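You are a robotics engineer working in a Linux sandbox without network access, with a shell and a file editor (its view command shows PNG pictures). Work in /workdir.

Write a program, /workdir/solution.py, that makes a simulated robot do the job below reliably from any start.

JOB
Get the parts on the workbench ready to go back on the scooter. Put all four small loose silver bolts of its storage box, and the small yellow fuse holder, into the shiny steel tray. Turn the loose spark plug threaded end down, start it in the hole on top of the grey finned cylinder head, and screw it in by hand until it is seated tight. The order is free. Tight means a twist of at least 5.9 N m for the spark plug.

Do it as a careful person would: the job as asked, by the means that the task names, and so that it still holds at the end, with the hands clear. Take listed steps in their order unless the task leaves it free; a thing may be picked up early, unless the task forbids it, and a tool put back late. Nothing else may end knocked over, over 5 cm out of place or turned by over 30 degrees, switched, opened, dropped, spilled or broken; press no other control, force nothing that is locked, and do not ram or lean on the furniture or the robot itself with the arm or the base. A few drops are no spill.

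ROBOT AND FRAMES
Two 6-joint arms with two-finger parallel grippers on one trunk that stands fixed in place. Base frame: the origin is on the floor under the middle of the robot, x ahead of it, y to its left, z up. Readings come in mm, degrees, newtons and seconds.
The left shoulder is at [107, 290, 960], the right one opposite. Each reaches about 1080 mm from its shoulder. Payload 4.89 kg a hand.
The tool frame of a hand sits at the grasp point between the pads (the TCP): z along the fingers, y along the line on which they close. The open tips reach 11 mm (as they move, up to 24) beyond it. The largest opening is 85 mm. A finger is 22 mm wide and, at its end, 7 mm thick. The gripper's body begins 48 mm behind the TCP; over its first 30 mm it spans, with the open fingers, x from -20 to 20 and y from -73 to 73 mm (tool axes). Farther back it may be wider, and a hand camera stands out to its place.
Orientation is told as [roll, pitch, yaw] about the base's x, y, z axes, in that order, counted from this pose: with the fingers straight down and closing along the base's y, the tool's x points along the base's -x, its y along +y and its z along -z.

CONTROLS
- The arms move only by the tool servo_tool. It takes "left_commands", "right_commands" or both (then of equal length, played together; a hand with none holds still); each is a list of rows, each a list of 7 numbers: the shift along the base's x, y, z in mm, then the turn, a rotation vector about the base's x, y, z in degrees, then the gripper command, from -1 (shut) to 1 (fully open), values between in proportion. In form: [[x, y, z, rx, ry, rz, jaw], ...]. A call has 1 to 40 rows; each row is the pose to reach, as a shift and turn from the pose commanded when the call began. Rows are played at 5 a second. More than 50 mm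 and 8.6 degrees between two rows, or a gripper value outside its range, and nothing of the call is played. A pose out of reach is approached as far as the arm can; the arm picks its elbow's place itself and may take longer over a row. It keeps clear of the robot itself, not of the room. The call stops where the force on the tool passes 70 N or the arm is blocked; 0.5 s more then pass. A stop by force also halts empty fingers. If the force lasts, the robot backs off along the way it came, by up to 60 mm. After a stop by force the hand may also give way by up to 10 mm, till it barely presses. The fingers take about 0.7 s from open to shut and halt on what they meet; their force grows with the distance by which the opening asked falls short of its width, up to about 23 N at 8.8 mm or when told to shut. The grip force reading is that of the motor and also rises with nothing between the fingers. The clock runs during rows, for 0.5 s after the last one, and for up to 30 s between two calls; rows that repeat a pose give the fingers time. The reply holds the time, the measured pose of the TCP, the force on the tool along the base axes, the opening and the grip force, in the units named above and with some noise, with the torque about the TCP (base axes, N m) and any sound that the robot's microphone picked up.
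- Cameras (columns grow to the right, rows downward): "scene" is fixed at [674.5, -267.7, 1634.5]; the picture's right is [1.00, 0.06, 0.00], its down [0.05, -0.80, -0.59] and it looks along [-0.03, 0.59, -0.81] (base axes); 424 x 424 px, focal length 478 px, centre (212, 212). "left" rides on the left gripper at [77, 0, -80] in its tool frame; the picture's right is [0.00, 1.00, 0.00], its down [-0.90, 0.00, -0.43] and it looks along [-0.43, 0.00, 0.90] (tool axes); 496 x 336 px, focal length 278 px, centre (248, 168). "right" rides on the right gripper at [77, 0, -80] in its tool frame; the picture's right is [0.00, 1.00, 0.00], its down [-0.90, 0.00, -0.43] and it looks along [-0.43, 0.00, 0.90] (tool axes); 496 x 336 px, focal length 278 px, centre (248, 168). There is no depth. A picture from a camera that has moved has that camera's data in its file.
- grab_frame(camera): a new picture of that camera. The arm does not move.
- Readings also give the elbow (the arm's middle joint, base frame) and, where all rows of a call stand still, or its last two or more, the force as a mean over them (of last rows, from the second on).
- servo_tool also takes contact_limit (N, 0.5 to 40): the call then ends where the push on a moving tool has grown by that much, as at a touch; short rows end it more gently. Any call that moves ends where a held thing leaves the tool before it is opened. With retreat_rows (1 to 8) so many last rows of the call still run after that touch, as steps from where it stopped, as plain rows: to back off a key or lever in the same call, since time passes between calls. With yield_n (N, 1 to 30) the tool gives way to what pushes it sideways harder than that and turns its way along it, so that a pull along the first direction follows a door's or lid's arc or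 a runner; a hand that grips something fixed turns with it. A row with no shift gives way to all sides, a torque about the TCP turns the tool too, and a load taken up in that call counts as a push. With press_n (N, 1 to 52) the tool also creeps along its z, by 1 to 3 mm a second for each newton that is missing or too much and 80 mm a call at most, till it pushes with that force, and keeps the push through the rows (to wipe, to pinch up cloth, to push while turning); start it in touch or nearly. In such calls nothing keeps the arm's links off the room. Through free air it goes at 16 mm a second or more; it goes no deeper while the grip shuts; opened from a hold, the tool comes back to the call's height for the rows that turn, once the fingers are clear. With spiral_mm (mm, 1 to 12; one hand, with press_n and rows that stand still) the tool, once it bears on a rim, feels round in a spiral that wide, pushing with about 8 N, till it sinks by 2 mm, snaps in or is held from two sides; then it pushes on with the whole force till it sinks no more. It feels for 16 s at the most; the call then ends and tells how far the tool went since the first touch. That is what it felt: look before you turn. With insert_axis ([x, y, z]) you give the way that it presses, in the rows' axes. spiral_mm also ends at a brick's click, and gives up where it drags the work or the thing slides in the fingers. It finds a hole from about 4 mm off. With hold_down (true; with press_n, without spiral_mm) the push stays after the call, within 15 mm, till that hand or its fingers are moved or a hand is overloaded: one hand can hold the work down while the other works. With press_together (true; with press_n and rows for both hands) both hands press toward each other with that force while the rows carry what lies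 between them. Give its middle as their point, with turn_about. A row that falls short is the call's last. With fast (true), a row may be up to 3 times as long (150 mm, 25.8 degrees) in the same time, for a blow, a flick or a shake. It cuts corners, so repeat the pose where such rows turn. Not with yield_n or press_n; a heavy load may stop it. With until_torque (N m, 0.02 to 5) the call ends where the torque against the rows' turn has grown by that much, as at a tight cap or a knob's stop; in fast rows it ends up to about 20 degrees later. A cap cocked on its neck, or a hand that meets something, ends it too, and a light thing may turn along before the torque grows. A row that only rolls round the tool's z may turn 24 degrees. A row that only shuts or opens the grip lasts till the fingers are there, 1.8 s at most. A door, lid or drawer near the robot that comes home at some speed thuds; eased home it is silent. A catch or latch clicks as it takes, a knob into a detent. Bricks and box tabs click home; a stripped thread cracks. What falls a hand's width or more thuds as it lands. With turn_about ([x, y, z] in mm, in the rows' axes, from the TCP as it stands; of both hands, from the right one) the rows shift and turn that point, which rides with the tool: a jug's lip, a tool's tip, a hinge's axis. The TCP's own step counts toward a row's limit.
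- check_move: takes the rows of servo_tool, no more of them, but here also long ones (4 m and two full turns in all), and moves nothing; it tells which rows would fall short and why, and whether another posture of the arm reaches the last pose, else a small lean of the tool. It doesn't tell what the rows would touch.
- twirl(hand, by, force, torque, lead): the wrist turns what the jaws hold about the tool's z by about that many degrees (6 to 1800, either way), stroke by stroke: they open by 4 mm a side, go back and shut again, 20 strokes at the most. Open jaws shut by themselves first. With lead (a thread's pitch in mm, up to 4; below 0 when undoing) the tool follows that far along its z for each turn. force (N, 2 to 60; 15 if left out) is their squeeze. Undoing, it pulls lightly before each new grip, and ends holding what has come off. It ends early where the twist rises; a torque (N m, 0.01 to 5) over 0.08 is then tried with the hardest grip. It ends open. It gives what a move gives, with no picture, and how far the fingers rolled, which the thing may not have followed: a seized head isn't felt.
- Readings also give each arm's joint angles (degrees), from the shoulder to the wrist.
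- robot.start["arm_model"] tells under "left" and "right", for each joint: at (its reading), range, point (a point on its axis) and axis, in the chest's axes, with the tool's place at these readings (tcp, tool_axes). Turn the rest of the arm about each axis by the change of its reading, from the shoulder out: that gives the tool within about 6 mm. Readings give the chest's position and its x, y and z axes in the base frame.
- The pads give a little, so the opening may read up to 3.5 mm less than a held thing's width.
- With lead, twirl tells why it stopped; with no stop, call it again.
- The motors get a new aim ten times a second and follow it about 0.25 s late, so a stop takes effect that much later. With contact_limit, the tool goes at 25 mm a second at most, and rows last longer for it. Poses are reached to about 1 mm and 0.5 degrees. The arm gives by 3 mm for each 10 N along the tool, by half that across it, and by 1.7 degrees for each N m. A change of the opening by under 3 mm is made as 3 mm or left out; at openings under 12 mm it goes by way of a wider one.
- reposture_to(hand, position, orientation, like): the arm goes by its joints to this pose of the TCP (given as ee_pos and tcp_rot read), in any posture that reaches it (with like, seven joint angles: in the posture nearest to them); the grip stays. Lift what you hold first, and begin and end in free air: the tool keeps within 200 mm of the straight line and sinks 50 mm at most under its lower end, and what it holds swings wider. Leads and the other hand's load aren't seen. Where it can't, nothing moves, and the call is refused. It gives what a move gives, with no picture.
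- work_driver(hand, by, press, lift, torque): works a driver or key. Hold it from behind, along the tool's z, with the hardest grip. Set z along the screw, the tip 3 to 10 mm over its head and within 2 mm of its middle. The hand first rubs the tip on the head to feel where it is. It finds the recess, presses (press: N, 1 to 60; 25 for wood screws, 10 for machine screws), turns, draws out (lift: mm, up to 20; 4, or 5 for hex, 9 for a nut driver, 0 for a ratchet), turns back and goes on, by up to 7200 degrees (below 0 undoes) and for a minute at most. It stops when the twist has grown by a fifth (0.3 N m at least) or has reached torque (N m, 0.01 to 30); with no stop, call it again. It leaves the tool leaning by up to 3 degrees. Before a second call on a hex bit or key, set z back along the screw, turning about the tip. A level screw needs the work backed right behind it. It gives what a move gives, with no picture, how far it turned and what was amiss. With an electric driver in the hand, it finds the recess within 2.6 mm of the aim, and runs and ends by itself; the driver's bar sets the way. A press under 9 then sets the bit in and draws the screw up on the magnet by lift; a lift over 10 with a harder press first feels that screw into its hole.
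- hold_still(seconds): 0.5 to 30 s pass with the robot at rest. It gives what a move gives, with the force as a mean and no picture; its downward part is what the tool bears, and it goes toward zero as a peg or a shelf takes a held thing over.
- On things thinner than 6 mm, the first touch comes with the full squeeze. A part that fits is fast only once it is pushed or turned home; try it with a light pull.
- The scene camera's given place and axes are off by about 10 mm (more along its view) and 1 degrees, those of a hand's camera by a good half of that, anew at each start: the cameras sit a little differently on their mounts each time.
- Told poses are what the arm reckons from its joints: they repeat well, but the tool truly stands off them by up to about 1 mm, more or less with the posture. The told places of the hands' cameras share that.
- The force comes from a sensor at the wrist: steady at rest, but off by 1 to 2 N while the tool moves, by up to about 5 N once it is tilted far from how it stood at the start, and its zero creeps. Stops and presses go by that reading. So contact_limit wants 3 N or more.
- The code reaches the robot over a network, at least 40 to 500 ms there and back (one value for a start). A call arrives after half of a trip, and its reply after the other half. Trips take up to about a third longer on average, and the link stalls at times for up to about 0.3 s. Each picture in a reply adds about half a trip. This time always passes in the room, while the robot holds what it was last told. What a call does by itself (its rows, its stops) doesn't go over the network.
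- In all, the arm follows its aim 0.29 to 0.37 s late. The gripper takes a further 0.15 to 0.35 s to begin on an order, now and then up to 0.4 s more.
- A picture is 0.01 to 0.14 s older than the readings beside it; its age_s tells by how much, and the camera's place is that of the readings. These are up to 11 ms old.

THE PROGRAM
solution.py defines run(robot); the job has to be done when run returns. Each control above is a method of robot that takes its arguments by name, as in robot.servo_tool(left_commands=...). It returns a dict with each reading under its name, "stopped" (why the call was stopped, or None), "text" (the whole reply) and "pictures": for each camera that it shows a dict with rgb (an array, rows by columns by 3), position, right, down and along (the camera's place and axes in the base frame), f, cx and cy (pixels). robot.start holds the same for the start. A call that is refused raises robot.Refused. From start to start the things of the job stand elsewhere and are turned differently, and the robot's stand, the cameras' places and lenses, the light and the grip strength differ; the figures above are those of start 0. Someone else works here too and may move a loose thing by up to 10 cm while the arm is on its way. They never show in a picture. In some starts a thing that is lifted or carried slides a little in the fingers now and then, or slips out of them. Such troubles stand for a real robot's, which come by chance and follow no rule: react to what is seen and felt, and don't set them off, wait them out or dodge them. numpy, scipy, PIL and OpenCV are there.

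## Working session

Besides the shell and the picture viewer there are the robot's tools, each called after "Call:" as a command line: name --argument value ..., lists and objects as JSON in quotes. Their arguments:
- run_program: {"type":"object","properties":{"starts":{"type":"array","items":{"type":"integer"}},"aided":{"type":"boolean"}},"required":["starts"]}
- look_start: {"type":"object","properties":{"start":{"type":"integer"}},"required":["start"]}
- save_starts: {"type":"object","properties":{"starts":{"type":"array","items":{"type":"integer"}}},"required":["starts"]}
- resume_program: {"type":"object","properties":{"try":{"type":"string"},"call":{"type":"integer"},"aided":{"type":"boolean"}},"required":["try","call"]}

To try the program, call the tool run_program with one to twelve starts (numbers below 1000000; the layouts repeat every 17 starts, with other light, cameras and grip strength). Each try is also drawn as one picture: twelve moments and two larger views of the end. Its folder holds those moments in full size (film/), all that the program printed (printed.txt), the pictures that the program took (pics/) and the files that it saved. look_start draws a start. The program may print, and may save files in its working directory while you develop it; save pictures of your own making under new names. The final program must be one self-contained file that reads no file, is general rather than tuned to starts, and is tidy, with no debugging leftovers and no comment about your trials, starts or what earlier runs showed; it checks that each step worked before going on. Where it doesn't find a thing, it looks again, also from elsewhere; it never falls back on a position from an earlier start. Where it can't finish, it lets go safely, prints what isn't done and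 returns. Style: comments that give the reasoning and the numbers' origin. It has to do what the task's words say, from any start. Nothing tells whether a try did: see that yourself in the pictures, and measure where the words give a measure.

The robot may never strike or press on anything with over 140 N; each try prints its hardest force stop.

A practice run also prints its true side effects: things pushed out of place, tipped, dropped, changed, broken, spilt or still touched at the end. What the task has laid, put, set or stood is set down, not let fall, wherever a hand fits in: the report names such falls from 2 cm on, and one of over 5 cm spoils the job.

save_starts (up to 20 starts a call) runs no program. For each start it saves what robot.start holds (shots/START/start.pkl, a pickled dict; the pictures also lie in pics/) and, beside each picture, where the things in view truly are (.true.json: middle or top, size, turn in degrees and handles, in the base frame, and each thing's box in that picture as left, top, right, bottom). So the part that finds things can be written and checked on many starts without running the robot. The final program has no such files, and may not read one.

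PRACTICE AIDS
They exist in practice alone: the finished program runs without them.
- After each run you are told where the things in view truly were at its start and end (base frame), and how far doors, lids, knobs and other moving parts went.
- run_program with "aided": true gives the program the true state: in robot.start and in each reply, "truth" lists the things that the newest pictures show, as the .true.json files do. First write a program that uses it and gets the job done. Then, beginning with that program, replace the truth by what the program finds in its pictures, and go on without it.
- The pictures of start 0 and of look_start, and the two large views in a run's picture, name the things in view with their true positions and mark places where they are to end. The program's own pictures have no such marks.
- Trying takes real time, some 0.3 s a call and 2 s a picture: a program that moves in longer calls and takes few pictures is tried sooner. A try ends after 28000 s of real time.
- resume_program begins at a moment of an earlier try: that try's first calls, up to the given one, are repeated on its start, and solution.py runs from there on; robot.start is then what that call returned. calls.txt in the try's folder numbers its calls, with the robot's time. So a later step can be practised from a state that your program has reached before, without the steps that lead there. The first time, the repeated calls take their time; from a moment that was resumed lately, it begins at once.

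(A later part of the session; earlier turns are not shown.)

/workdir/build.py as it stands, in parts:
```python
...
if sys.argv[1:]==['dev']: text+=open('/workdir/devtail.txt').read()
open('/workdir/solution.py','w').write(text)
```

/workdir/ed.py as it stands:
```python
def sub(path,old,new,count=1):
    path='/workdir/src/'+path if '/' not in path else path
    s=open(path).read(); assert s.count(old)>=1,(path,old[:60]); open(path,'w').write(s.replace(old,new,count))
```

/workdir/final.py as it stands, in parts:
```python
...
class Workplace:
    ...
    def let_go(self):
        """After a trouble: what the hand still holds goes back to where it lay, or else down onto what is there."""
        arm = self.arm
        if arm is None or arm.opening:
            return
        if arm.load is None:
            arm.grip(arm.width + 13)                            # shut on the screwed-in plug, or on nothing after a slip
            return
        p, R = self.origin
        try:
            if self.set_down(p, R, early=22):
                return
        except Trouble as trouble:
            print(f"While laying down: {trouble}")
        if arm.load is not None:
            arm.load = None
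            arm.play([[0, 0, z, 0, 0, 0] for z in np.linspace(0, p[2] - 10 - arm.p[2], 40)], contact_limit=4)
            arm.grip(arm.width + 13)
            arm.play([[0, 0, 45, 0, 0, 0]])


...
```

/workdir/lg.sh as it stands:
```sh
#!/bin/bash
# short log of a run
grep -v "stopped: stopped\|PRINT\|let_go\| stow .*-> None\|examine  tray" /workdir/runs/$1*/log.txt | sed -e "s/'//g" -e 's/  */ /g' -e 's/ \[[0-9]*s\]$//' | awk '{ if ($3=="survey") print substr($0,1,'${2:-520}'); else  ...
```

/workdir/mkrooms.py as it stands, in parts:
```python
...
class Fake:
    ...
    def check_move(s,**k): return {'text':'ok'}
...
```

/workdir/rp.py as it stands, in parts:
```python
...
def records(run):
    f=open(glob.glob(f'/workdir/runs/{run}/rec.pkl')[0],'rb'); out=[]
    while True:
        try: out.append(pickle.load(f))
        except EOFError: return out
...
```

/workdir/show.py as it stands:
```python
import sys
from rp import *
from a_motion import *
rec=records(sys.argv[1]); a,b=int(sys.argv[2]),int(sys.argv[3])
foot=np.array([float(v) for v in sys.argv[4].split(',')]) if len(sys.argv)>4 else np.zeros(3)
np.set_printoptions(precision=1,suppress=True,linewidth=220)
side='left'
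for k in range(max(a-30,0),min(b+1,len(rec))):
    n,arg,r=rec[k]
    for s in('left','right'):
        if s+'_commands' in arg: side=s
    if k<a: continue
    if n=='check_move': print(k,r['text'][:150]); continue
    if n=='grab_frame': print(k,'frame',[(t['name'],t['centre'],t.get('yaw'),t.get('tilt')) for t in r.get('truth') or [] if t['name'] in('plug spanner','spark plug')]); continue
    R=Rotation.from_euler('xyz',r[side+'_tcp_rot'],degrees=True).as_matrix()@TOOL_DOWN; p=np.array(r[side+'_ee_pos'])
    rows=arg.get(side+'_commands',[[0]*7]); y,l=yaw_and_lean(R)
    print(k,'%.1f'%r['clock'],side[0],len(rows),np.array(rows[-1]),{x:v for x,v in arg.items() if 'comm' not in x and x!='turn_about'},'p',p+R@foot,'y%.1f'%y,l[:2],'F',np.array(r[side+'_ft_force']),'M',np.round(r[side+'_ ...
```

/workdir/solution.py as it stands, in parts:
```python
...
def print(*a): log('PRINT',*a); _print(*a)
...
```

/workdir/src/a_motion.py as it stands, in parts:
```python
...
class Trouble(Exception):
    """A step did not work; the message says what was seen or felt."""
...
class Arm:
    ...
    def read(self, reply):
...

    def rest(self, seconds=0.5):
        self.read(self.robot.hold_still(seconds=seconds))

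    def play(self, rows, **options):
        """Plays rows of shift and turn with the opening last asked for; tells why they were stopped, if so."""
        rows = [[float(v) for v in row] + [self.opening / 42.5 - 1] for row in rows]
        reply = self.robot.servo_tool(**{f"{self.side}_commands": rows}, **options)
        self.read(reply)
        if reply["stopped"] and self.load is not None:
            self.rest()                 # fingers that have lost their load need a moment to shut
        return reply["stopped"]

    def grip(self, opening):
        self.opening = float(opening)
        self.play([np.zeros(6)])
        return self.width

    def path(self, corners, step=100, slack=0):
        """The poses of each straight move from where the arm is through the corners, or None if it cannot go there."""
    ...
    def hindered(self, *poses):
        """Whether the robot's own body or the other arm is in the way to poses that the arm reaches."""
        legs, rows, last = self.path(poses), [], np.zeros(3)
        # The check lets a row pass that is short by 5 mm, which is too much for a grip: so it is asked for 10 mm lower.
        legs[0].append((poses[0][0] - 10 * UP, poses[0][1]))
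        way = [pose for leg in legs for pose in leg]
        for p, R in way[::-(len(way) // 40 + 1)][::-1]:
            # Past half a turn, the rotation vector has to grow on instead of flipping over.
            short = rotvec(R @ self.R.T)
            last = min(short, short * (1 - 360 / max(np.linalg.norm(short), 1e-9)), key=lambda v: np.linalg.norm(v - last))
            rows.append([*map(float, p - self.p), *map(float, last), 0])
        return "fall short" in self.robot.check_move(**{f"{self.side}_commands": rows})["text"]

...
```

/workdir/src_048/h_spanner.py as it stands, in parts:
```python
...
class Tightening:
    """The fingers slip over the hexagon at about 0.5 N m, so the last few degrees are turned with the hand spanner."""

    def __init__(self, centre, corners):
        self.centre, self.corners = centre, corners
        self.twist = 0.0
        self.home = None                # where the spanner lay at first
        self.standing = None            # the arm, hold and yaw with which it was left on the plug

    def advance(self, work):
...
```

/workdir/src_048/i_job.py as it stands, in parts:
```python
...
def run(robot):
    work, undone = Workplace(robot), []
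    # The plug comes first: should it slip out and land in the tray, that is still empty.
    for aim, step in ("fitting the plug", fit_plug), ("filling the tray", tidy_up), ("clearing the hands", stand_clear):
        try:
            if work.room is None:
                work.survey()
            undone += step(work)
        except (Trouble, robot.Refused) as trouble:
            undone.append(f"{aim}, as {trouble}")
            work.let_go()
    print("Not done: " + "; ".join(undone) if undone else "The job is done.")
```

Call:
run_program --starts '[95,96,97,98,99,100,101,102,103,104,105,106]' --aided true

```text
start 95: the program ran to its end; ended at 967 s after 538 calls; force stops 0; side effects: none; picture: runs/050_start95/film.png
truly, at the start (base frame, mm): box bolt middle [500.0, -257.0, 807.0], turned -93.0 degrees; parts tray middle [600.0, -115.0, 812.0], turned 167.0 degrees; box bolt middle [470.0, -177.0, 807.0], turned -96.0 degrees; box bolt middle [486.0, 14.0, 811.0], turned 101.0 degrees; box bolt middle [485.0, 210.0, 811.0], turned 83.0 degrees; fuse holder middle [559.0, 51.0, 806.0], turned -59.0 degrees; cylinder head middle [800.0, -80.0, 849.0], turned -90.0 degrees; 8 mm T-wrench middle [715.0, -352.0, 806.0], turned 0.0 degrees; scooter battery middle [820.0, -300.0, 850.0], turned -15.0 degrees; drive case cover middle [700.0, 169.0, 813.0], turned -90.0 degrees; spark plug middle [566.0, -20.0, 808.0], turned -90.0 degrees
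truly, at the end (base frame, mm): box bolt middle [601.0, -100.0, 810.0], turned 47.0 degrees; parts tray middle [600.0, -115.0, 812.0], turned 167.0 degrees; box bolt middle [636.0, -140.0, 811.0], turned -14.0 degrees; box bolt middle [643.0, -109.0, 815.0], turned 132.0 degrees; box bolt middle [561.0, -92.0, 815.0], turned -176.0 degrees; fuse holder middle [575.0, -128.0, 810.0], turned -13.0 degrees; cylinder head middle [800.0, -80.0, 849.0], turned -90.0 degrees
truly, parts that move: left bench drawer slides from 0 (shut) to 340 (open) mm: 0 at the start, 0 to 0 on the way, 0 at the end
The plug is tight with 7.5 N m.
With the bolt: the fingers closed to 0 mm at [ 500. -258.  826.]
The job is done.

start 96: the program ran to its end; ended at 887 s after 508 calls; force stops 0; side effects: none; picture: runs/050_start96/film.png
truly, at the start (base frame, mm): box bolt middle [350.0, -307.0, 807.0], turned -93.0 degrees; parts tray middle [450.0, -220.0, 812.0], turned -90.0 degrees; box bolt middle [320.0, -227.0, 807.0], turned -96.0 degrees; box bolt middle [303.0, 35.0, 811.0], turned -102.0 degrees; box bolt middle [373.0, -144.0, 811.0], turned -133.0 degrees; fuse holder middle [365.0, 16.0, 806.0], turned -2.0 degrees; cylinder head middle [650.0, -130.0, 849.0], turned -90.0 degrees; 8 mm T-wrench middle [565.0, -402.0, 806.0], turned 0.0 degrees; scooter battery middle [670.0, -350.0, 850.0], turned -15.0 degrees; drive case cover middle [550.0, 119.0, 813.0], turned -90.0 degrees; plug spanner middle [740.0, 157.0, 811.0], turned 0.0 degrees; spark plug middle [416.0, -70.0, 808.0], turned -90.0 degrees; air box lid middle [880.0, -420.0, 871.0], turned -90.0 degrees; air filter box middle [880.0, -400.0, 825.0], turned -90.0 degrees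; motor oil bottle middle [910.0, 210.0, 911.0], turned -80.0 degrees; new air filter middle [860.0, -650.0, 810.0], turned -82.0 degrees
truly, at the end (base frame, mm): box bolt middle [471.0, -178.0, 811.0], turned -178.0 degrees; parts tray middle [450.0, -220.0, 812.0], turned -90.0 degrees; box bolt middle [468.0, -261.0, 811.0], turned 0.0 degrees; box bolt middle [465.0, -220.0, 815.0], turned 179.0 degrees; box bolt middle [430.0, -264.0, 815.0], turned -129.0 degrees; fuse holder middle [432.0, -203.0, 810.0], turned -90.0 degrees; cylinder head middle [650.0, -130.0, 849.0], turned -90.0 degrees; 8 mm T-wrench middle [565.0, -402.0, 806.0], turned 0.0 degrees
truly, parts that move: left bench drawer slides from 0 (shut) to 340 (open) mm: 0 at the start, 0 to 0 on the way, 0 at the end
The plug is tight with 7.5 N m.
With the fuse: the fingers closed to 0 mm at [344.  17. 826.]
The job is done.

start 97: the program ran to its end; ended at 1014 s after 606 calls; force stops 0; side effects: none; picture: runs/050_start97/film.png
truly, at the start (base frame, mm): box bolt middle [747.0, -111.0, 807.0], turned -48.0 degrees; parts tray middle [757.0, 21.0, 812.0], turned -45.0 degrees; box bolt middle [669.0, -75.0, 807.0], turned -51.0 degrees; box bolt middle [639.0, -132.0, 811.0], turned 145.0 degrees; box bolt middle [514.0, -2.0, 811.0], turned -23.0 degrees; fuse holder middle [466.0, 64.0, 806.0], turned 9.0 degrees; cylinder head middle [834.0, 226.0, 849.0], turned -45.0 degrees; drive case cover middle [588.0, 332.0, 813.0], turned -45.0 degrees; spark plug middle [626.0, 103.0, 808.0], turned -45.0 degrees; plug spanner middle [695.0, 493.0, 811.0], turned 45.0 degrees
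truly, at the end (base frame, mm): box bolt middle [800.0, 5.0, 811.0], turned 135.0 degrees; parts tray middle [757.0, 21.0, 812.0], turned -45.0 degrees; box bolt middle [771.0, -21.0, 811.0], turned 45.0 degrees; box bolt middle [737.0, 65.0, 815.0], turned 141.0 degrees; box bolt middle [767.0, 31.0, 815.0], turned 72.0 degrees; fuse holder middle [728.0, 25.0, 810.0], turned 134.0 degrees; cylinder head middle [834.0, 226.0, 849.0], turned -45.0 degrees; drive case cover middle [588.0, 332.0, 813.0], turned -45.0 degrees
truly, parts that move: left bench drawer slides from 0 (shut) to 340 (open) mm: 0 at the start, 0 to 0 on the way, 0 at the end
The plug is tight with 7.7 N m.
With the fuse: the fingers closed to 0 mm at [446.  61. 825.]
With the fuse: it slipped out of the left hand at [622.  23. 865.]
The job is done.

start 98: the program ran to its end; ended at 979 s after 543 calls; force stops 0; side effects: none; picture: runs/050_start98/film.png
truly, at the start (base frame, mm): box bolt middle [550.0, -307.0, 807.0], turned -93.0 degrees; parts tray middle [650.0, -220.0, 812.0], turned -90.0 degrees; box bolt middle [520.0, -227.0, 807.0], turned -96.0 degrees; box bolt middle [652.0, -5.0, 811.0], turned -148.0 degrees; box bolt middle [523.0, 142.0, 811.0], turned 111.0 degrees; fuse holder middle [451.0, -286.0, 806.0], turned -2.0 degrees; cylinder head middle [850.0, -130.0, 849.0], turned -90.0 degrees; 8 mm T-wrench middle [765.0, -402.0, 806.0], turned 0.0 degrees; spark plug middle [616.0, -70.0, 808.0], turned -90.0 degrees; scooter battery middle [870.0, -350.0, 850.0], turned -15.0 degrees; drive case cover middle [750.0, 119.0, 813.0], turned -90.0 degrees
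truly, at the end (base frame, mm): box bolt middle [667.0, -179.0, 811.0], turned -1.0 degrees; parts tray middle [650.0, -220.0, 812.0], turned -90.0 degrees; box bolt middle [631.0, -262.0, 811.0], turned -1.0 degrees; box bolt middle [667.0, -263.0, 815.0], turned 179.0 degrees; box bolt middle [666.0, -220.0, 815.0], turned 60.0 degrees; fuse holder middle [633.0, -202.0, 810.0], turned -90.0 degrees; cylinder head middle [850.0, -130.0, 849.0], turned -90.0 degrees
truly, parts that move: left bench drawer slides from 0 (shut) to 340 (open) mm: 0 at the start, 0 to 0 on the way, 0 at the end; right bench drawer slides from 0 (shut) to 340 (open) mm: 0 at the start, 0 to 0 on the way, 0 at the end
Trouble: it slipped out of the left hand at [920. 132. 855.]
The plug is tight with 7.4 N m.
The job is done.

start 99: the program ran to its end; ended at 912 s after 511 calls; force stops 0; side effects: none; picture: runs/050_start99/film.png
truly, at the start (base frame, mm): box bolt middle [450.0, -7.0, 807.0], turned -93.0 degrees; parts tray middle [550.0, 80.0, 812.0], turned -90.0 degrees; box bolt middle [420.0, 73.0, 807.0], turned -96.0 degrees; box bolt middle [508.0, -30.0, 811.0], turned 130.0 degrees; box bolt middle [441.0, 273.0, 811.0], turned 37.0 degrees; fuse holder middle [360.0, 204.0, 806.0], turned -1.0 degrees; cylinder head middle [750.0, 170.0, 849.0], turned -90.0 degrees; drive case cover middle [650.0, 419.0, 813.0], turned -90.0 degrees; spark plug middle [516.0, 230.0, 808.0], turned -90.0 degrees; 8 mm T-wrench middle [665.0, -102.0, 806.0], turned 0.0 degrees; plug spanner middle [840.0, 457.0, 811.0], turned 0.0 degrees; scooter battery middle [770.0, -50.0, 850.0], turned -15.0 degrees
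truly, at the end (base frame, mm): box bolt middle [534.0, 39.0, 811.0], turned -90.0 degrees; parts tray middle [550.0, 80.0, 812.0], turned -90.0 degrees; box bolt middle [577.0, 79.0, 810.0], turned 64.0 degrees; box bolt middle [564.0, 38.0, 815.0], turned -154.0 degrees; box bolt middle [564.0, 121.0, 815.0], turned 52.0 degrees; fuse holder middle [532.0, 98.0, 810.0], turned -90.0 degrees; cylinder head middle [750.0, 170.0, 849.0], turned -90.0 degrees
truly, parts that move: left bench drawer slides from 0 (shut) to 340 (open) mm: 0 at the start, 0 to 0 on the way, 0 at the end; right bench drawer slides from 0 (shut) to 340 (open) mm: 0 at the start, 0 to 0 on the way, 0 at the end
The plug is tight with 7.3 N m.
With the bolt: the fingers closed to 0 mm at [419.  72. 826.]
The job is done.

start 100: the program ran to its end; ended at 863 s after 512 calls; force stops 0; side effects: none; picture: runs/050_start100/film.png
truly, at the start (base frame, mm): box bolt middle [400.0, 43.0, 807.0], turned -93.0 degrees; parts tray middle [500.0, 130.0, 812.0], turned -90.0 degrees; box bolt middle [370.0, 123.0, 807.0], turned -96.0 degrees; box bolt middle [422.0, 122.0, 811.0], turned -5.0 degrees; box bolt middle [604.0, 249.0, 811.0], turned 89.0 degrees; fuse holder middle [353.0, 267.0, 806.0], turned 42.0 degrees; cylinder head middle [700.0, 220.0, 849.0], turned -90.0 degrees; drive case cover middle [600.0, 469.0, 813.0], turned -90.0 degrees; spark plug middle [466.0, 280.0, 808.0], turned -90.0 degrees; plug spanner middle [790.0, 507.0, 811.0], turned 0.0 degrees; 8 mm T-wrench middle [615.0, -52.0, 806.0], turned 0.0 degrees; scooter battery middle [720.0, 0.0, 850.0], turned -15.0 degrees; motor oil bottle middle [960.0, 560.0, 911.0], turned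 -80.0 degrees; funnel middle [940.0, 400.0, 862.0], turned -90.0 degrees
truly, at the end (base frame, mm): box bolt middle [519.0, 175.0, 811.0], turned -179.0 degrees; parts tray middle [500.0, 130.0, 812.0], turned -90.0 degrees; box bolt middle [516.0, 89.0, 811.0], turned 0.0 degrees; box bolt middle [479.0, 90.0, 815.0], turned -10.0 degrees; box bolt middle [515.0, 130.0, 815.0], turned 106.0 degrees; fuse holder middle [481.0, 146.0, 810.0], turned -91.0 degrees; cylinder head middle [700.0, 220.0, 849.0], turned -90.0 degrees; drive case cover middle [600.0, 469.0, 813.0], turned -90.0 degrees
truly, parts that move: left bench drawer slides from 0 (shut) to 340 (open) mm: 0 at the start, 0 to 0 on the way, 0 at the end
The plug is tight with 7.3 N m.
The job is done.

start 101: the program ran to its end; ended at 989 s after 509 calls; force stops 0; side effects: none; picture: runs/050_start101/film.png
truly, at the start (base frame, mm): box bolt middle [400.0, -257.0, 807.0], turned -93.0 degrees; parts tray middle [481.0, -109.0, 812.0], turned -5.0 degrees; box bolt middle [370.0, -177.0, 807.0], turned -96.0 degrees; box bolt middle [390.0, 33.0, 811.0], turned -148.0 degrees; box bolt middle [461.0, 293.0, 811.0], turned -62.0 degrees; fuse holder middle [376.0, 113.0, 806.0], turned -165.0 degrees; cylinder head middle [700.0, -80.0, 849.0], turned -90.0 degrees; drive case cover middle [600.0, 169.0, 813.0], turned -90.0 degrees; scooter battery middle [720.0, -300.0, 850.0], turned -15.0 degrees; 8 mm T-wrench middle [615.0, -352.0, 806.0], turned 0.0 degrees; spark plug middle [466.0, -20.0, 808.0], turned -90.0 degrees; plug spanner middle [790.0, 207.0, 811.0], turned 0.0 degrees
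truly, at the end (base frame, mm): box bolt middle [440.0, -86.0, 811.0], turned -4.0 degrees; parts tray middle [481.0, -109.0, 812.0], turned -5.0 degrees; box bolt middle [526.0, -96.0, 811.0], turned -176.0 degrees; box bolt middle [521.0, -128.0, 815.0], turned 61.0 degrees; box bolt middle [482.0, -87.0, 815.0], turned -143.0 degrees; fuse holder middle [458.0, -123.0, 810.0], turned 175.0 degrees; cylinder head middle [700.0, -80.0, 849.0], turned -90.0 degrees; 8 mm T-wrench middle [615.0, -352.0, 806.0], turned 0.0 degrees
truly, parts that move: left bench drawer slides from 0 (shut) to 340 (open) mm: 0 at the start, 0 to 0 on the way, 0 at the end
The plug is tight with 7.4 N m.
The job is done.

start 102: the program ran to its end; ended at 902 s after 489 calls; force stops 0; side effects: none; picture: runs/050_start102/film.png
truly, at the start (base frame, mm): box bolt middle [818.0, 31.0, 807.0], turned -48.0 degrees; parts tray middle [827.0, 163.0, 812.0], turned -45.0 degrees; box bolt middle [740.0, 66.0, 807.0], turned -51.0 degrees; box bolt middle [650.0, 39.0, 811.0], turned 18.0 degrees; box bolt middle [598.0, 143.0, 811.0], turned 109.0 degrees; fuse holder middle [812.0, 321.0, 806.0], turned -2.0 degrees; cylinder head middle [905.0, 368.0, 849.0], turned -45.0 degrees; drive case cover middle [658.0, 473.0, 813.0], turned -45.0 degrees; plug spanner middle [766.0, 635.0, 811.0], turned 45.0 degrees; spark plug middle [697.0, 245.0, 808.0], turned -45.0 degrees
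truly, at the end (base frame, mm): box bolt middle [872.0, 147.0, 811.0], turned 137.0 degrees; parts tray middle [827.0, 163.0, 812.0], turned -45.0 degrees; box bolt middle [842.0, 121.0, 811.0], turned 43.0 degrees; box bolt middle [837.0, 173.0, 815.0], turned 95.0 degrees; box bolt middle [807.0, 201.0, 815.0], turned 178.0 degrees; fuse holder middle [799.0, 165.0, 810.0], turned -46.0 degrees; cylinder head middle [905.0, 368.0, 849.0], turned -45.0 degrees
truly, parts that move: left bench drawer slides from 0 (shut) to 340 (open) mm: 0 at the start, 0 to 0 on the way, 0 at the end; right bench drawer slides from 0 (shut) to 340 (open) mm: 0 at the start, 0 to 0 on the way, 0 at the end
The plug is tight with 7.2 N m.
The job is done.

start 103: the program ran to its end; ended at 1120 s after 611 calls; force stops 0; side effects: none; picture: runs/050_start103/film.png
truly, at the start (base frame, mm): box bolt middle [450.0, -107.0, 807.0], turned -93.0 degrees; parts tray middle [550.0, -20.0, 812.0], turned -90.0 degrees; box bolt middle [420.0, -27.0, 807.0], turned -96.0 degrees; box bolt middle [331.0, 251.0, 811.0], turned 37.0 degrees; box bolt middle [356.0, 1.0, 811.0], turned -106.0 degrees; fuse holder middle [517.0, 269.0, 806.0], turned 89.0 degrees; cylinder head middle [750.0, 70.0, 849.0], turned -90.0 degrees; drive case cover middle [650.0, 319.0, 813.0], turned -90.0 degrees; 8 mm T-wrench middle [665.0, -202.0, 806.0], turned 0.0 degrees; scooter battery middle [770.0, -150.0, 850.0], turned -15.0 degrees; spark plug middle [516.0, 130.0, 808.0], turned -90.0 degrees
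truly, at the end (base frame, mm): box bolt middle [567.0, -62.0, 811.0], turned -1.0 degrees; parts tray middle [550.0, -20.0, 812.0], turned -90.0 degrees; box bolt middle [531.0, -63.0, 811.0], turned -1.0 degrees; box bolt middle [565.0, -21.0, 815.0], turned 72.0 degrees; box bolt middle [568.0, 18.0, 815.0], turned -62.0 degrees; fuse holder middle [532.0, 1.0, 810.0], turned 91.0 degrees; cylinder head middle [750.0, 70.0, 849.0], turned -90.0 degrees
truly, parts that move: left bench drawer slides from 0 (shut) to 340 (open) mm: 0 at the start, 0 to 0 on the way, 0 at the end; right bench drawer slides from 0 (shut) to 340 (open) mm: 0 at the start, 0 to 0 on the way, 0 at the end
Trouble: the plug's thread does not take
The plug is tight with 7.2 N m.
The job is done.

start 104: the program ran to its end; ended at 970 s after 474 calls; force stops 0; side effects: none; picture: runs/050_start104/film.png
truly, at the start (base frame, mm): box bolt middle [450.0, -207.0, 807.0], turned -93.0 degrees; parts tray middle [550.0, -120.0, 812.0], turned -90.0 degrees; box bolt middle [420.0, -127.0, 807.0], turned -96.0 degrees; box bolt middle [532.0, 63.0, 811.0], turned -63.0 degrees; box bolt middle [523.0, 240.0, 811.0], turned -27.0 degrees; fuse holder middle [362.0, 91.0, 806.0], turned -15.0 degrees; cylinder head middle [750.0, -30.0, 849.0], turned -90.0 degrees; drive case cover middle [650.0, 219.0, 813.0], turned -90.0 degrees; spark plug middle [516.0, 30.0, 808.0], turned -90.0 degrees; scooter battery middle [770.0, -250.0, 850.0], turned -15.0 degrees; 8 mm T-wrench middle [665.0, -302.0, 806.0], turned 0.0 degrees; plug spanner middle [840.0, 257.0, 811.0], turned 0.0 degrees
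truly, at the end (base frame, mm): box bolt middle [569.0, -162.0, 811.0], turned -90.0 degrees; parts tray middle [550.0, -120.0, 812.0], turned -90.0 degrees; box bolt middle [531.0, -162.0, 811.0], turned -90.0 degrees; box bolt middle [567.0, -80.0, 815.0], turned -17.0 degrees; box bolt middle [564.0, -121.0, 815.0], turned -4.0 degrees; fuse holder middle [533.0, -99.0, 810.0], turned 90.0 degrees; cylinder head middle [750.0, -30.0, 849.0], turned -90.0 degrees
truly, parts that move: left bench drawer slides from 0 (shut) to 340 (open) mm: 0 at the start, 0 to 0 on the way, 0 at the end
The plug is tight with 7.6 N m.
The job is done.

start 105: the program ran to its end; ended at 865 s after 474 calls; force stops 0; side effects: none; picture: runs/050_start105/film.png
truly, at the start (base frame, mm): box bolt middle [500.0, -257.0, 807.0], turned -93.0 degrees; parts tray middle [600.0, -170.0, 812.0], turned -90.0 degrees; box bolt middle [470.0, -177.0, 807.0], turned -96.0 degrees; box bolt middle [702.0, -153.0, 811.0], turned -160.0 degrees; box bolt middle [532.0, 227.0, 811.0], turned -22.0 degrees; fuse holder middle [454.0, -57.0, 806.0], turned -23.0 degrees; cylinder head middle [800.0, -80.0, 849.0], turned -90.0 degrees; spark plug middle [566.0, -20.0, 808.0], turned -90.0 degrees; 8 mm T-wrench middle [715.0, -352.0, 806.0], turned 0.0 degrees; drive case cover middle [700.0, 169.0, 813.0], turned -90.0 degrees; scooter battery middle [820.0, -300.0, 850.0], turned -15.0 degrees
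truly, at the end (base frame, mm): box bolt middle [617.0, -128.0, 811.0], turned -1.0 degrees; parts tray middle [600.0, -170.0, 812.0], turned -90.0 degrees; box bolt middle [620.0, -212.0, 811.0], turned -91.0 degrees; box bolt middle [580.0, -213.0, 815.0], turned -168.0 degrees; box bolt middle [617.0, -172.0, 815.0], turned -76.0 degrees; fuse holder middle [582.0, -149.0, 810.0], turned 90.0 degrees; cylinder head middle [800.0, -80.0, 849.0], turned -90.0 degrees
truly, parts that move: left bench drawer slides from 0 (shut) to 340 (open) mm: 0 at the start, 0 to 0 on the way, 0 at the end
The plug is tight with 7.2 N m.
The job is done.

start 106: the program ran to its end; ended at 863 s after 491 calls; force stops 0; side effects: none; picture: runs/050_start106/film.png
truly, at the start (base frame, mm): box bolt middle [450.0, -207.0, 807.0], turned -93.0 degrees; parts tray middle [577.0, -92.0, 812.0], turned -177.0 degrees; box bolt middle [420.0, -127.0, 807.0], turned -96.0 degrees; box bolt middle [512.0, 128.0, 811.0], turned 52.0 degrees; box bolt middle [555.0, 221.0, 811.0], turned 156.0 degrees; fuse holder middle [365.0, -166.0, 806.0], turned -82.0 degrees; cylinder head middle [750.0, -30.0, 849.0], turned -90.0 degrees; 8 mm T-wrench middle [665.0, -302.0, 806.0], turned 0.0 degrees; scooter battery middle [770.0, -250.0, 850.0], turned -15.0 degrees; drive case cover middle [650.0, 219.0, 813.0], turned -90.0 degrees; spark plug middle [516.0, 30.0, 808.0], turned -90.0 degrees; plug spanner middle [840.0, 257.0, 811.0], turned 0.0 degrees
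truly, at the end (base frame, mm): box bolt middle [533.0, -113.0, 811.0], turned 4.0 degrees; parts tray middle [577.0, -92.0, 812.0], turned -177.0 degrees; box bolt middle [535.0, -76.0, 811.0], turned -174.0 degrees; box bolt middle [620.0, -110.0, 815.0], turned 90.0 degrees; box bolt middle [578.0, -105.0, 815.0], turned 74.0 degrees; fuse holder middle [597.0, -74.0, 810.0], turned -176.0 degrees; cylinder head middle [750.0, -30.0, 849.0], turned -90.0 degrees
truly, parts that move: left bench drawer slides from 0 (shut) to 340 (open) mm: 0 at the start, 0 to 0 on the way, 0 at the end
The plug is tight with 7.2 N m.
The job is done.
```

```bash
cd /workdir; ./lg.sh 050_start103 200 | head -22; ./lg.sh 050_start98 200 | grep -i "spanner\|lost" | head
```

```text
 99.9 #71 survey 799.032641249929 [(head, F(1.07 [750.5 69. 897. ] 0)), (tray, F(0.99 [551. -20.5 824. ] 90)), (spanner, F(1.18 [840. 355.5 810. ] 90)), (fuse, F(1.05 [517.5 251. 809. ] 89)), (plug, F
 152.6 #85 sight_hole (,,) [750.5 69. 897. ] -> ([749.9 69. 898. ],0.6)
 159.8 #89 examine plug F(1.14 [517.5 128.5 808. ] 1) -> F(1.22 [518. 128. 808.] 2)
 179.6 #98 pick Opt(7.8 left 30 [492.9 127.1 824.2] yaw -178 lean [45. 1.6]) (8,13) -> None
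 192.8 #106 stand_up Hold([70.3 0.4 71.1] [28.3 -0. 53.9]) ([732.3 71.4 980.3],) -> None
 203.3 #112 start_thread [749.9 69. 897. ] Hold([70.3 0.4 71.1] [28.3 -0. 53.9]) -> False
 220.9 #122 set_down [492.8 126.8 824.8] -> True
 320.2 #191 survey 799.032641249929 [(head, F(1.07 [750.5 69. 897. ] 0)), (tray, F(1.00 [551. -21.5 824. ] 90)), (spanner, F(1.19 [840. 355.5 810. ] 90)), (fuse, F(1.06 [517. 251.5 809. ] 89)), (plug,
 370.9 #204 sight_hole (,,) [750.5 69. 897. ] -> ([750. 69.1 897.9],0.5)
 378.0 #208 examine plug F(1.13 [518. 126. 808.] 1) -> F(1.21 [519. 126. 808.] 1)
 395.7 #216 pick Opt(7.8 left 30 [493.9 125.6 824.2] yaw -179 lean [45. 0.8]) (8,13) -> None
 408.5 #223 stand_up Hold([70.2 -0. 71.2] [28.8 0. 54.1]) ([732.6 71.2 980.7],) -> None
 424.4 #232 start_thread [750. 69.1 897. ] Hold([70.2 -0. 71.2] [28.8 0. 54.1]) -> True
 445.1 #243 plug_top [750. 69.1 897. ] -> 962.0
 599.4 #308 plug_top [749.9 70.1 897. ] -> 952.1
 729.0 #371 find_corners -> 84.0
 740.9 #377 plug_top [750.1 70.2 897. ] -> 944.1
 740.9 #377 run_down [750. 69.1 897. ] -> ([750.1 70.2 897. ],84.0)
 754.7 #386 examine spanner F(1.19 [840. 355.5 810. ] 90) -> F(1.22 [839. 357.5 810. ] 90)
 773.2 #396 pick Opt(0.0 left 24 [833. 331.4 830.6] yaw -87 lean [14.1 28.3]) (9,15) -> None
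 784.6 #402 stand_up Hold([91.8 -0.1 39.6] [84.1 -0. 60.5]) ([ 728.1 66.6 1068.2],) -> None
 813.4 #418 fit_socket Hold([91.8 -0.1 39.6] [84.1 -0. 60.5]) [750.1 70.2 897. ] 84.0 -> -5.9
 93.3 #71 survey 799.5342009390129 [(head, F(1.03 [ 849.5 -131. 897.5] 0)), (tray, F(1.00 [ 649.5 -221.5 824.5] 90)), (spanner, F(1.21 [939.5 156.5 810.5] 90)), (fuse, F(0.99 [ 434.5 -286. 809.5] 1)),
 507.7 #267 examine spanner F(1.21 [939.5 156.5 810.5] 90) -> F(1.21 [940.5 158.5 810.5] 90)
 622.1 #325 pull_spanner Hold([91.7 -0.2 39.8] [86.6 -0. 55.1]) [ 850.1 -130.3 897.5] -19.8 -> None
 635.9 #330 lay_spanner Hold([91.7 -0.2 39.8] [86.6 -0. 55.1]) F(1.21 [939.5 156.5 810.5] 90) !! Lost it slipped out of the left hand at [920. 132. 855.]
 731.3 #402 survey 799.5342009390129 [(head, F(1.03 [ 849.5 -131. 897.5] 0)), (seated plug, F(1.00 [ 850.1 -130.3 897.5] 0)), (tray, F(0.94 [ 649.5 -220.5 824.5] 90)), (spanner, F(1.19 [928.5 161.5 81
```

```bash
cd /workdir && python show.py 050_start103 96 114 28.3,0,53.9| cut -c1-220; python show.py 050_start103 222 233 28.8,0,54.1 | cut -c1-220; python - <<'E'
from rp import *
rec=records('050_start103')
print(rec[111][2]['text'][-700:])
E
```

```text
96 175.5 l 1 [ 0.5 -0.7  0.2  0.1  0.   0.1 -0.3] {} p [551.1 128.8 834.3] y-178.0 [45.   1.5] F [-1.5  2.   2.2] M [-0.2, 0.06, -0.24] w 29.7 
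97 177.9 l 8 [ -0.1   0.2 -28.2   0.1   0.    0.1  -0.3] {'contact_limit': 4} p [551.1 129.2 806.9] y-177.8 [45.3  2. ] F [-1.9  2.   2.1] M [-0.21, 0.01, -0.24] w 29.7 
98 179.6 l 1 [ 0.  0.  0.  0.  0.  0. -1.] {} p [551.  129.1 807. ] y-177.8 [45.3  1.9] F [-1.9  1.9  2.9] M [-0.21, 0.03, -0.23] w 10.5 
99 every row is in reach
100 every row is in reach
101 185.8 l 22 [   0.     0.    54.4 -113.1    4.2  111.1   -1. ] {} p [512.2 132.3 820.8] y-22.1 [44.3 -5.4] F [-1.5  2.4  1.9] M [-0.22, 0.07, -0.26] w 10.5 
102 187.0 l 2 [ -0.2  -0.4   1.3 -10.8   1.3  10.6  -1. ] {} p [510.4 123.8 821.7] y-6.8 [44.4 -5.4] F [-2.   2.1  1.6] M [-0.21, 0.0, -0.23] w 10.5 
103 188.7 l 3 [  0.   0. 110.   0.   0.   0.  -1.] {} p [510.2 124.5 932.4] y-6.9 [44.4 -5.4] F [-1.7  2.7  1.4] M [-0.26, 0.0, -0.3] w 10.5 
104 190.7 l 6 [239.8 -55.2  -0.7  -0.2   0.   -0.2  -1. ] {} p [750.5  68.2 930.9] y-7.0 [44.5 -6. ] F [-1.7  2.1  1.8] M [-0.21, 0.05, -0.24] w 10.5 
105 191.8 l 1 [-0.4  0.5  0.8  0.2  0.2  0.1 -1. ] {} p [749.3  69.3 932.1] y-6.8 [44.3 -5.4] F [-1.8  2.1  1.8] M [-0.2, 0.01, -0.23] w 10.5 
106 192.8 l 1 [  0.6  -0.2 -10.   -0.1  -0.1  -0.3  -1. ] {} p [750.2  68.8 922.4] y-6.8 [44.3 -5.5] F [-1.5  2.   1.9] M [-0.21, 0.07, -0.22] w 10.5 
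107 193.9 l 1 [-0.4  0.3 -0.3 -0.  -0.1 -0.2 -1. ] {} p [749.7  69.5 921.8] y-7.3 [44.2 -5.9] F [-1.9  2.   2.2] M [-0.18, 0.06, -0.21] w 10.5 
108 194.9 l 1 [ 0.1 -0.6  0.3 -0.  -0.1  0.3 -1. ] {} p [750.9  68.2 922. ] y-6.7 [44.6 -5.9] F [-1.7  2.6  1.8] M [-0.26, 0.06, -0.29] w 10.5 
109 196.0 l 1 [-0.7  0.4  0.2  0.4  0.3 -0.1 -1. ] {} p [749.5  69.4 922.2] y-6.8 [44.2 -5.5] F [-1.5  2.3  1.4] M [-0.23, 0.03, -0.25] w 10.5 
110 197.2 l 1 [0 0 0 0 0 0 0] {'seconds': 0.5} p [749.6  69.4 922.4] y-6.8 [44.3 -5.5] F [-1.4  2.5  1.4] M [-0.26, 0.04, -0.28] w 10.5 
111 202.3 l 21 [  0.2  -0.3 -31.3  -0.   -0.1  -0.2  -1. ] {'contact_limit': 4} p [749.6  68.2 891. ] y-7.4 [44.3 -6. ] F [-0.6  1.7  3. ] M [-0.24, 0.01, -0.25] w 10.5 
112 203.3 l 1 [ 0.3  0.6 31.1  0.  -0.   0.4 -1. ] {} p [750.4  70.1 921.8] y-7.0 [44.6 -5.3] F [-1.8  2.   1.2] M [-0.19, -0.03, -0.23] w 10.5 
113 204.7 l 1 [ 0.   0.   6.8  0.   0.  -0.  -1. ] {} p [750.5  70.  928.7] y-7.0 [44.6 -5.3] F [-1.9  2.1  1.9] M [-0.19, 0.03, -0.25] w 10.5 
114 209.8 l 21 [-218.9   50.    -0.1  113.    -5.2 -111.    -1. ] {} p [570.9 131.6 968.4] y-162.7 [45.3  1.4] F [-1.6  2.3  1.7] M [-0.24, 0.06, -0.29] w 10.5 
222 407.4 l 6 [239.9 -54.6   0.5  -0.2  -0.4   0.2  -1. ] {} p [750.5  68.7 932.2] y-7.1 [44.3 -5.7] F [-1.8  3.5  1.1] M [-0.35, -0.05, -0.37] w 10.5 
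223 408.5 l 1 [ -0.5   0.2 -10.2   0.2   0.1   0.2  -1. ] {} p [750.3  68.4 921.9] y-6.5 [44.4 -5.2] F [-1.8  3.2  1.6] M [-0.31, 0.02, -0.34] w 10.5 
224 409.5 l 1 [-0.2  0.7  0.1  0.1  0.1 -0.4 -1. ] {} p [750.1  69.7 922. ] y-7.1 [44.3 -5.7] F [-1.4  2.9  1.5] M [-0.28, 0.03, -0.32] w 10.5 
225 410.6 l 1 [-0.1 -0.8  0.   0.2  0.1  0.2 -1. ] {} p [749.2  68.8 921.8] y-7.1 [44.3 -5.7] F [-1.4  2.7  1.4] M [-0.26, 0.03, -0.3] w 10.5 
226 411.6 l 1 [ 0.8  0.1  0.2  0.2  0.1  0.2 -1. ] {} p [750.6  69.5 921.7] y-6.9 [44.4 -4.7] F [-1.4  2.7  1.2] M [-0.28, 0.01, -0.31] w 10.5 
227 412.8 l 1 [0 0 0 0 0 0 0] {'seconds': 0.5} p [750.6  69.5 921.7] y-6.9 [44.4 -4.7] F [-1.5  2.9  1.3] M [-0.29, 0.01, -0.33] w 10.5 
228 417.5 l 21 [ -0.6   0.3 -30.7  -0.6   0.1  -0.3  -1. ] {'contact_limit': 4} p [750.2  69.9 895.3] y-6.9 [44.1 -5.3] F [-1.6  4.6 -2.5] M [-0.29, 0.0, -0.29] w 10.5 STOP
229 418.7 l 1 [0 0 0 0 0 0 0] {'seconds': 0.5} p [750.4  69.5 896.6] y-6.9 [44.2 -5.3] F [-1.2  2.6  0.9] M [-0.26, -0.02, -0.3] w 10.5 
230 420.1 l 3 [ 0.   0.  -2.5  0.   0.   0.  -1. ] {} p [750.1  69.5 895.3] y-6.9 [44.2 -5.3] F [-1.3  2.7  3. ] M [-0.27, -0.01, -0.29] w 10.5 
231 423.0 l 10 [  0.   0.   0.   0.   0. -40.  -1.] {} p [750.3  69.3 895. ] y-46.8 [ 30.6 -32.7] F [1.3 4.6 4.9] M [-0.17, -0.05, -0.06] w 10.5 
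232 424.4 l 3 [ 0.  0.  3.  0.  0.  0. -1.] {} p [750.3  69.5 895.1] y-46.8 [ 30.4 -32.6] F [-1.8  3.8 -4.6] M [-0.11, -0.03, -0.12] w 10.5 
233 425.5 l 1 [ 0.  0. -3.  0.  0.  0. -1.] {} p [750.3  69.6 895.1] y-46.8 [ 30.6 -32.4] F [-0.5  5.2 -0.1] M [-0.06, 0.04, -0.11] w 10.5 
949.2]
left_tcp_rot: [-0.4, -44.7, -7.2]
left_ft_force: [-0.6, 1.7, 3.0]
left_moment: [-0.24, 0.01, -0.25]
left_grip_width: 10.5
left_grip_force: 35.7
left_joint angles: [20.0, 32.2, 0.0, 100.9, 177.1, 98.6, 9.2]
left_elbow: [270.1, 335.8, 1319.9]
right_ee_pos: [349.9, -479.6, 1149.8]
right_tcp_rot: [-0.3, 0.1, -0.1]
right_ft_force: [-0.3, 0.5, 0.1]
right_moment: [-0.06, -0.04, -0.01]
right_grip_width: 85.3
right_grip_force: 0.1
right_joint angles: [-38.3, -31.5, 0.0, 111.3, 79.9, 90.3, -38.1]
right_elbow: [-110.0, -277.0, 1322.0]
left joints allow a turn about the tool's z of: [180.0, -160.0]
chest position: [-0.0, -0.1, 960.1]
chest axes: [[1.0, 0.0, 0.0], [0.0, 1.0, 0.0], [0.0, 0.0, 1.0]]
```

```bash
cd /workdir && cat > /tmp/ed1.py <<'E'
import sys; sys.path.insert(0,'/workdir')
from ed import sub
sub('a_motion.py','''    def rest(self, seconds=0.5):
        self.read(self.robot.hold_still(seconds=seconds))
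''','''    def rest(self):
        self.read(self.robot.hold_still(seconds=0.5))

    def send(self, control, rows, **options):
        """Hands rows of shift and turn, with the opening last asked for, to one of the robot's controls."""
        rows = [[float(v) for v in row] + [self.opening / 42.5 - 1] for row in rows]
        try:
            return control(**{f"{self.side}_commands": rows}, **options)
        except self.robot.Refused as refusal:
            raise Trouble(f"the {self.side} arm refused a move: {refusal}") from refusal
''')
sub('a_motion.py','''        """Plays rows of shift and turn with the opening last asked for; tells why they were stopped, if so."""
        rows = [[float(v) for v in row] + [self.opening / 42.5 - 1] for row in rows]
        reply = self.robot.servo_tool(**{f"{self.side}_commands": rows}, **options)
''','''        """Plays rows of shift and turn; tells why they were stopped, if so."""
        reply = self.send(self.robot.servo_tool, rows, **options)
''')
sub('a_motion.py','''            rows.append([*map(float, p - self.p), *map(float, last), 0])
        return "fall short" in self.robot.check_move(**{f"{self.side}_commands": rows})["text"]''','''            rows.append(np.r_[p - self.p, last])
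        return "fall short" in self.send(self.robot.check_move, rows)["text"]''')
sub('a_motion.py','''        self.opening = float(opening)
''','''        self.opening = min(float(opening), 85.0)
''')
sub('i_job.py','''    # The plug comes first: should it slip out and land in the tray, that is still empty.''','''    # The plug comes first: should it slip out over the tray, it knocks no parts out of that.''')
sub('i_job.py','except (Trouble, robot.Refused) as trouble:','except Trouble as trouble:')
E
python /tmp/ed1.py; grep -n "rest(" src/*.py; grep -n "The plug is tight" src/*.py; cat src/head.txt; grep -n "check_move\|opening" src/a_motion.py
```

```text
src/a_motion.py:155:    def rest(self):
src/a_motion.py:171:            self.rest()                 # fingers that have lost their load need a moment to shut
src/e_work.py:35:        arm.rest()                                              # a picture is older than the readings beside it
src/e_work.py:50:    def nearest(self, *points):
src/f_parts.py:85:            work.use(work.nearest(part.point, tray.point)[0])
src/g_plug.py:73:    work.use(work.nearest(guess)[0])
src/g_plug.py:95:    room, arm = work.room, work.nearest(plug.point, hole)[0]
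src/g_plug.py:136:        arm.rest()
src/g_plug.py:218:    arm, centre, stroke = work.nearest(hole)[0], hole.copy(), 300
src/h_spanner.py:130:    arm.rest()
src/i_job.py:15:    print(f"The plug is tight with {last.twist:.1f} N m.")
"""Puts four bolts and a fuse holder into the steel tray, and screws the spark plug into the cylinder head.

The hand cameras look over the bench, which gives their own errors, a height map and the things' places. Each thing is
then found again from close by, taken, and put where it belongs; the fingers' width and the wrist's force check each step.
Lengths are in mm, angles in degrees, and places in the base frame unless a comment says otherwise.
"""
from collections import namedtuple
from contextlib import suppress
from functools import cached_property, partial
from itertools import islice, product

import cv2
import numpy as np
from scipy import ndimage, optimize
from scipy.spatial.transform import Rotation
140:        self.opening = 85.0
159:        """Hands rows of shift and turn, with the opening last asked for, to one of the robot's controls."""
160:        rows = [[float(v) for v in row] + [self.opening / 42.5 - 1] for row in rows]
174:    def grip(self, opening):
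175:        self.opening = min(float(opening), 85.0)
203:        return "fall short" in self.send(self.robot.check_move, rows)["text"]
```

```bash
cd /workdir && cat > /tmp/ed1.py <<'E'
import sys; sys.path.insert(0,'/workdir')
from ed import sub
sub('head.txt','''Lengths are in mm,''','''The fingers start the plug and run it down to its seat. They cannot give the twist that is asked for, so the last few
degrees are turned with the hand plug spanner from the bench, which is then laid back.
Lengths are in mm,''')
sub('i_job.py','''print(f"The plug is tight with {last.twist:.1f} N m.")''','''print(f"The plug is tight with {last.twist:.1f} N m; the last degrees were turned with the plug spanner.")''')
sub('h_spanner.py','''    """The fingers slip over the hexagon at about 0.5 N m, so the last few degrees are turned with the hand spanner."""''','''    """The last few degrees, with the spanner: at 60 N and 9 mm from the axis, fingers slip over the corners at 0.55 N m."""''')
E
python /tmp/ed1.py; python build.py; python - <<'E'
import ast,re,collections
src=open('/workdir/solution.py').read(); t=ast.parse(src)
names=collections.Counter(re.findall(r'[A-Za-z_]\w*',re.sub(r'#.*','',src)))
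for n in ast.walk(t):
    if isinstance(n,(ast.FunctionDef,ast.ClassDef)) and names[n.name]<2: print('unused def',n.name)
    if isinstance(n,ast.alias) and names[n.asname or n.name]<2: print('unused import',n.name)
    if isinstance(n,ast.FunctionDef):
        st={x.id for x in ast.walk(n) if isinstance(x,ast.Name) and isinstance(x.ctx,ast.Store)}|{a.arg for a in n.args.args}
        ld={x.id for x in ast.walk(n) if isinstance(x,ast.Name) and isinstance(x.ctx,ast.Load)}
        if st-ld-{'_','self'}: print(n.name,'unused',st-ld-{'_','self'})
top=[x.id for n in t.body if isinstance(n,ast.Assign) for tg in n.targets for x in ast.walk(tg) if isinstance(x,ast.Name)]
print([n for n in top if names[n]<2], [n for n,c in collections.Counter(top+[n.name for n in t.body if hasattr(n,'name')]).items() if c>1])
L=src.split('\n'); print(len(L),max(map(len,L)))
for i,l in enumerate(L,1):
    if len(l)>130: print(i,len(l),l.strip()[:80])
E
grep -n -i "trial\|earlier\|debug\|open(\|pickle\|truth" solution.py
```

```text
[] []
1651 147
523 131 SPANNER = Shape(11, 130, 360, [("grey", half(box(-77, -68, 12, 88)), half(both(b
668 142 wrist = [radius * heading(angle) + z * UP for z, radius in ((-90, 42), (-150, 45
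876 131 found = find(views, shape, middle, half, lambda points: fits(points) & (np.linal
1116 131 options.append(Option(abs(spin) / 100, arm, arm.width + 13, [(place + turn(spin 
1163 131 """Puts the fuse holder into the tray, as its metal tab would pass for a bolt, a
1295 147 ((SLIDE + 7, twist / 2), (0, twist / 2), (0, -twist / 2))]) for off in range(-90
1472 133 shifts = [shift for shift in [np.zeros(3)] + [15 * heading(angle) for angle in r
1510 142 poses = [upright(hold, centre + height * UP, yaw - turned) for turned, height in
1532 133 """Turns the T bar with the flanks of the open fingers, as a pure couple. Return
1598 140 if self.twist >= TIGHT and np.linalg.norm(spanner.point - self.home.point) < 25 
```

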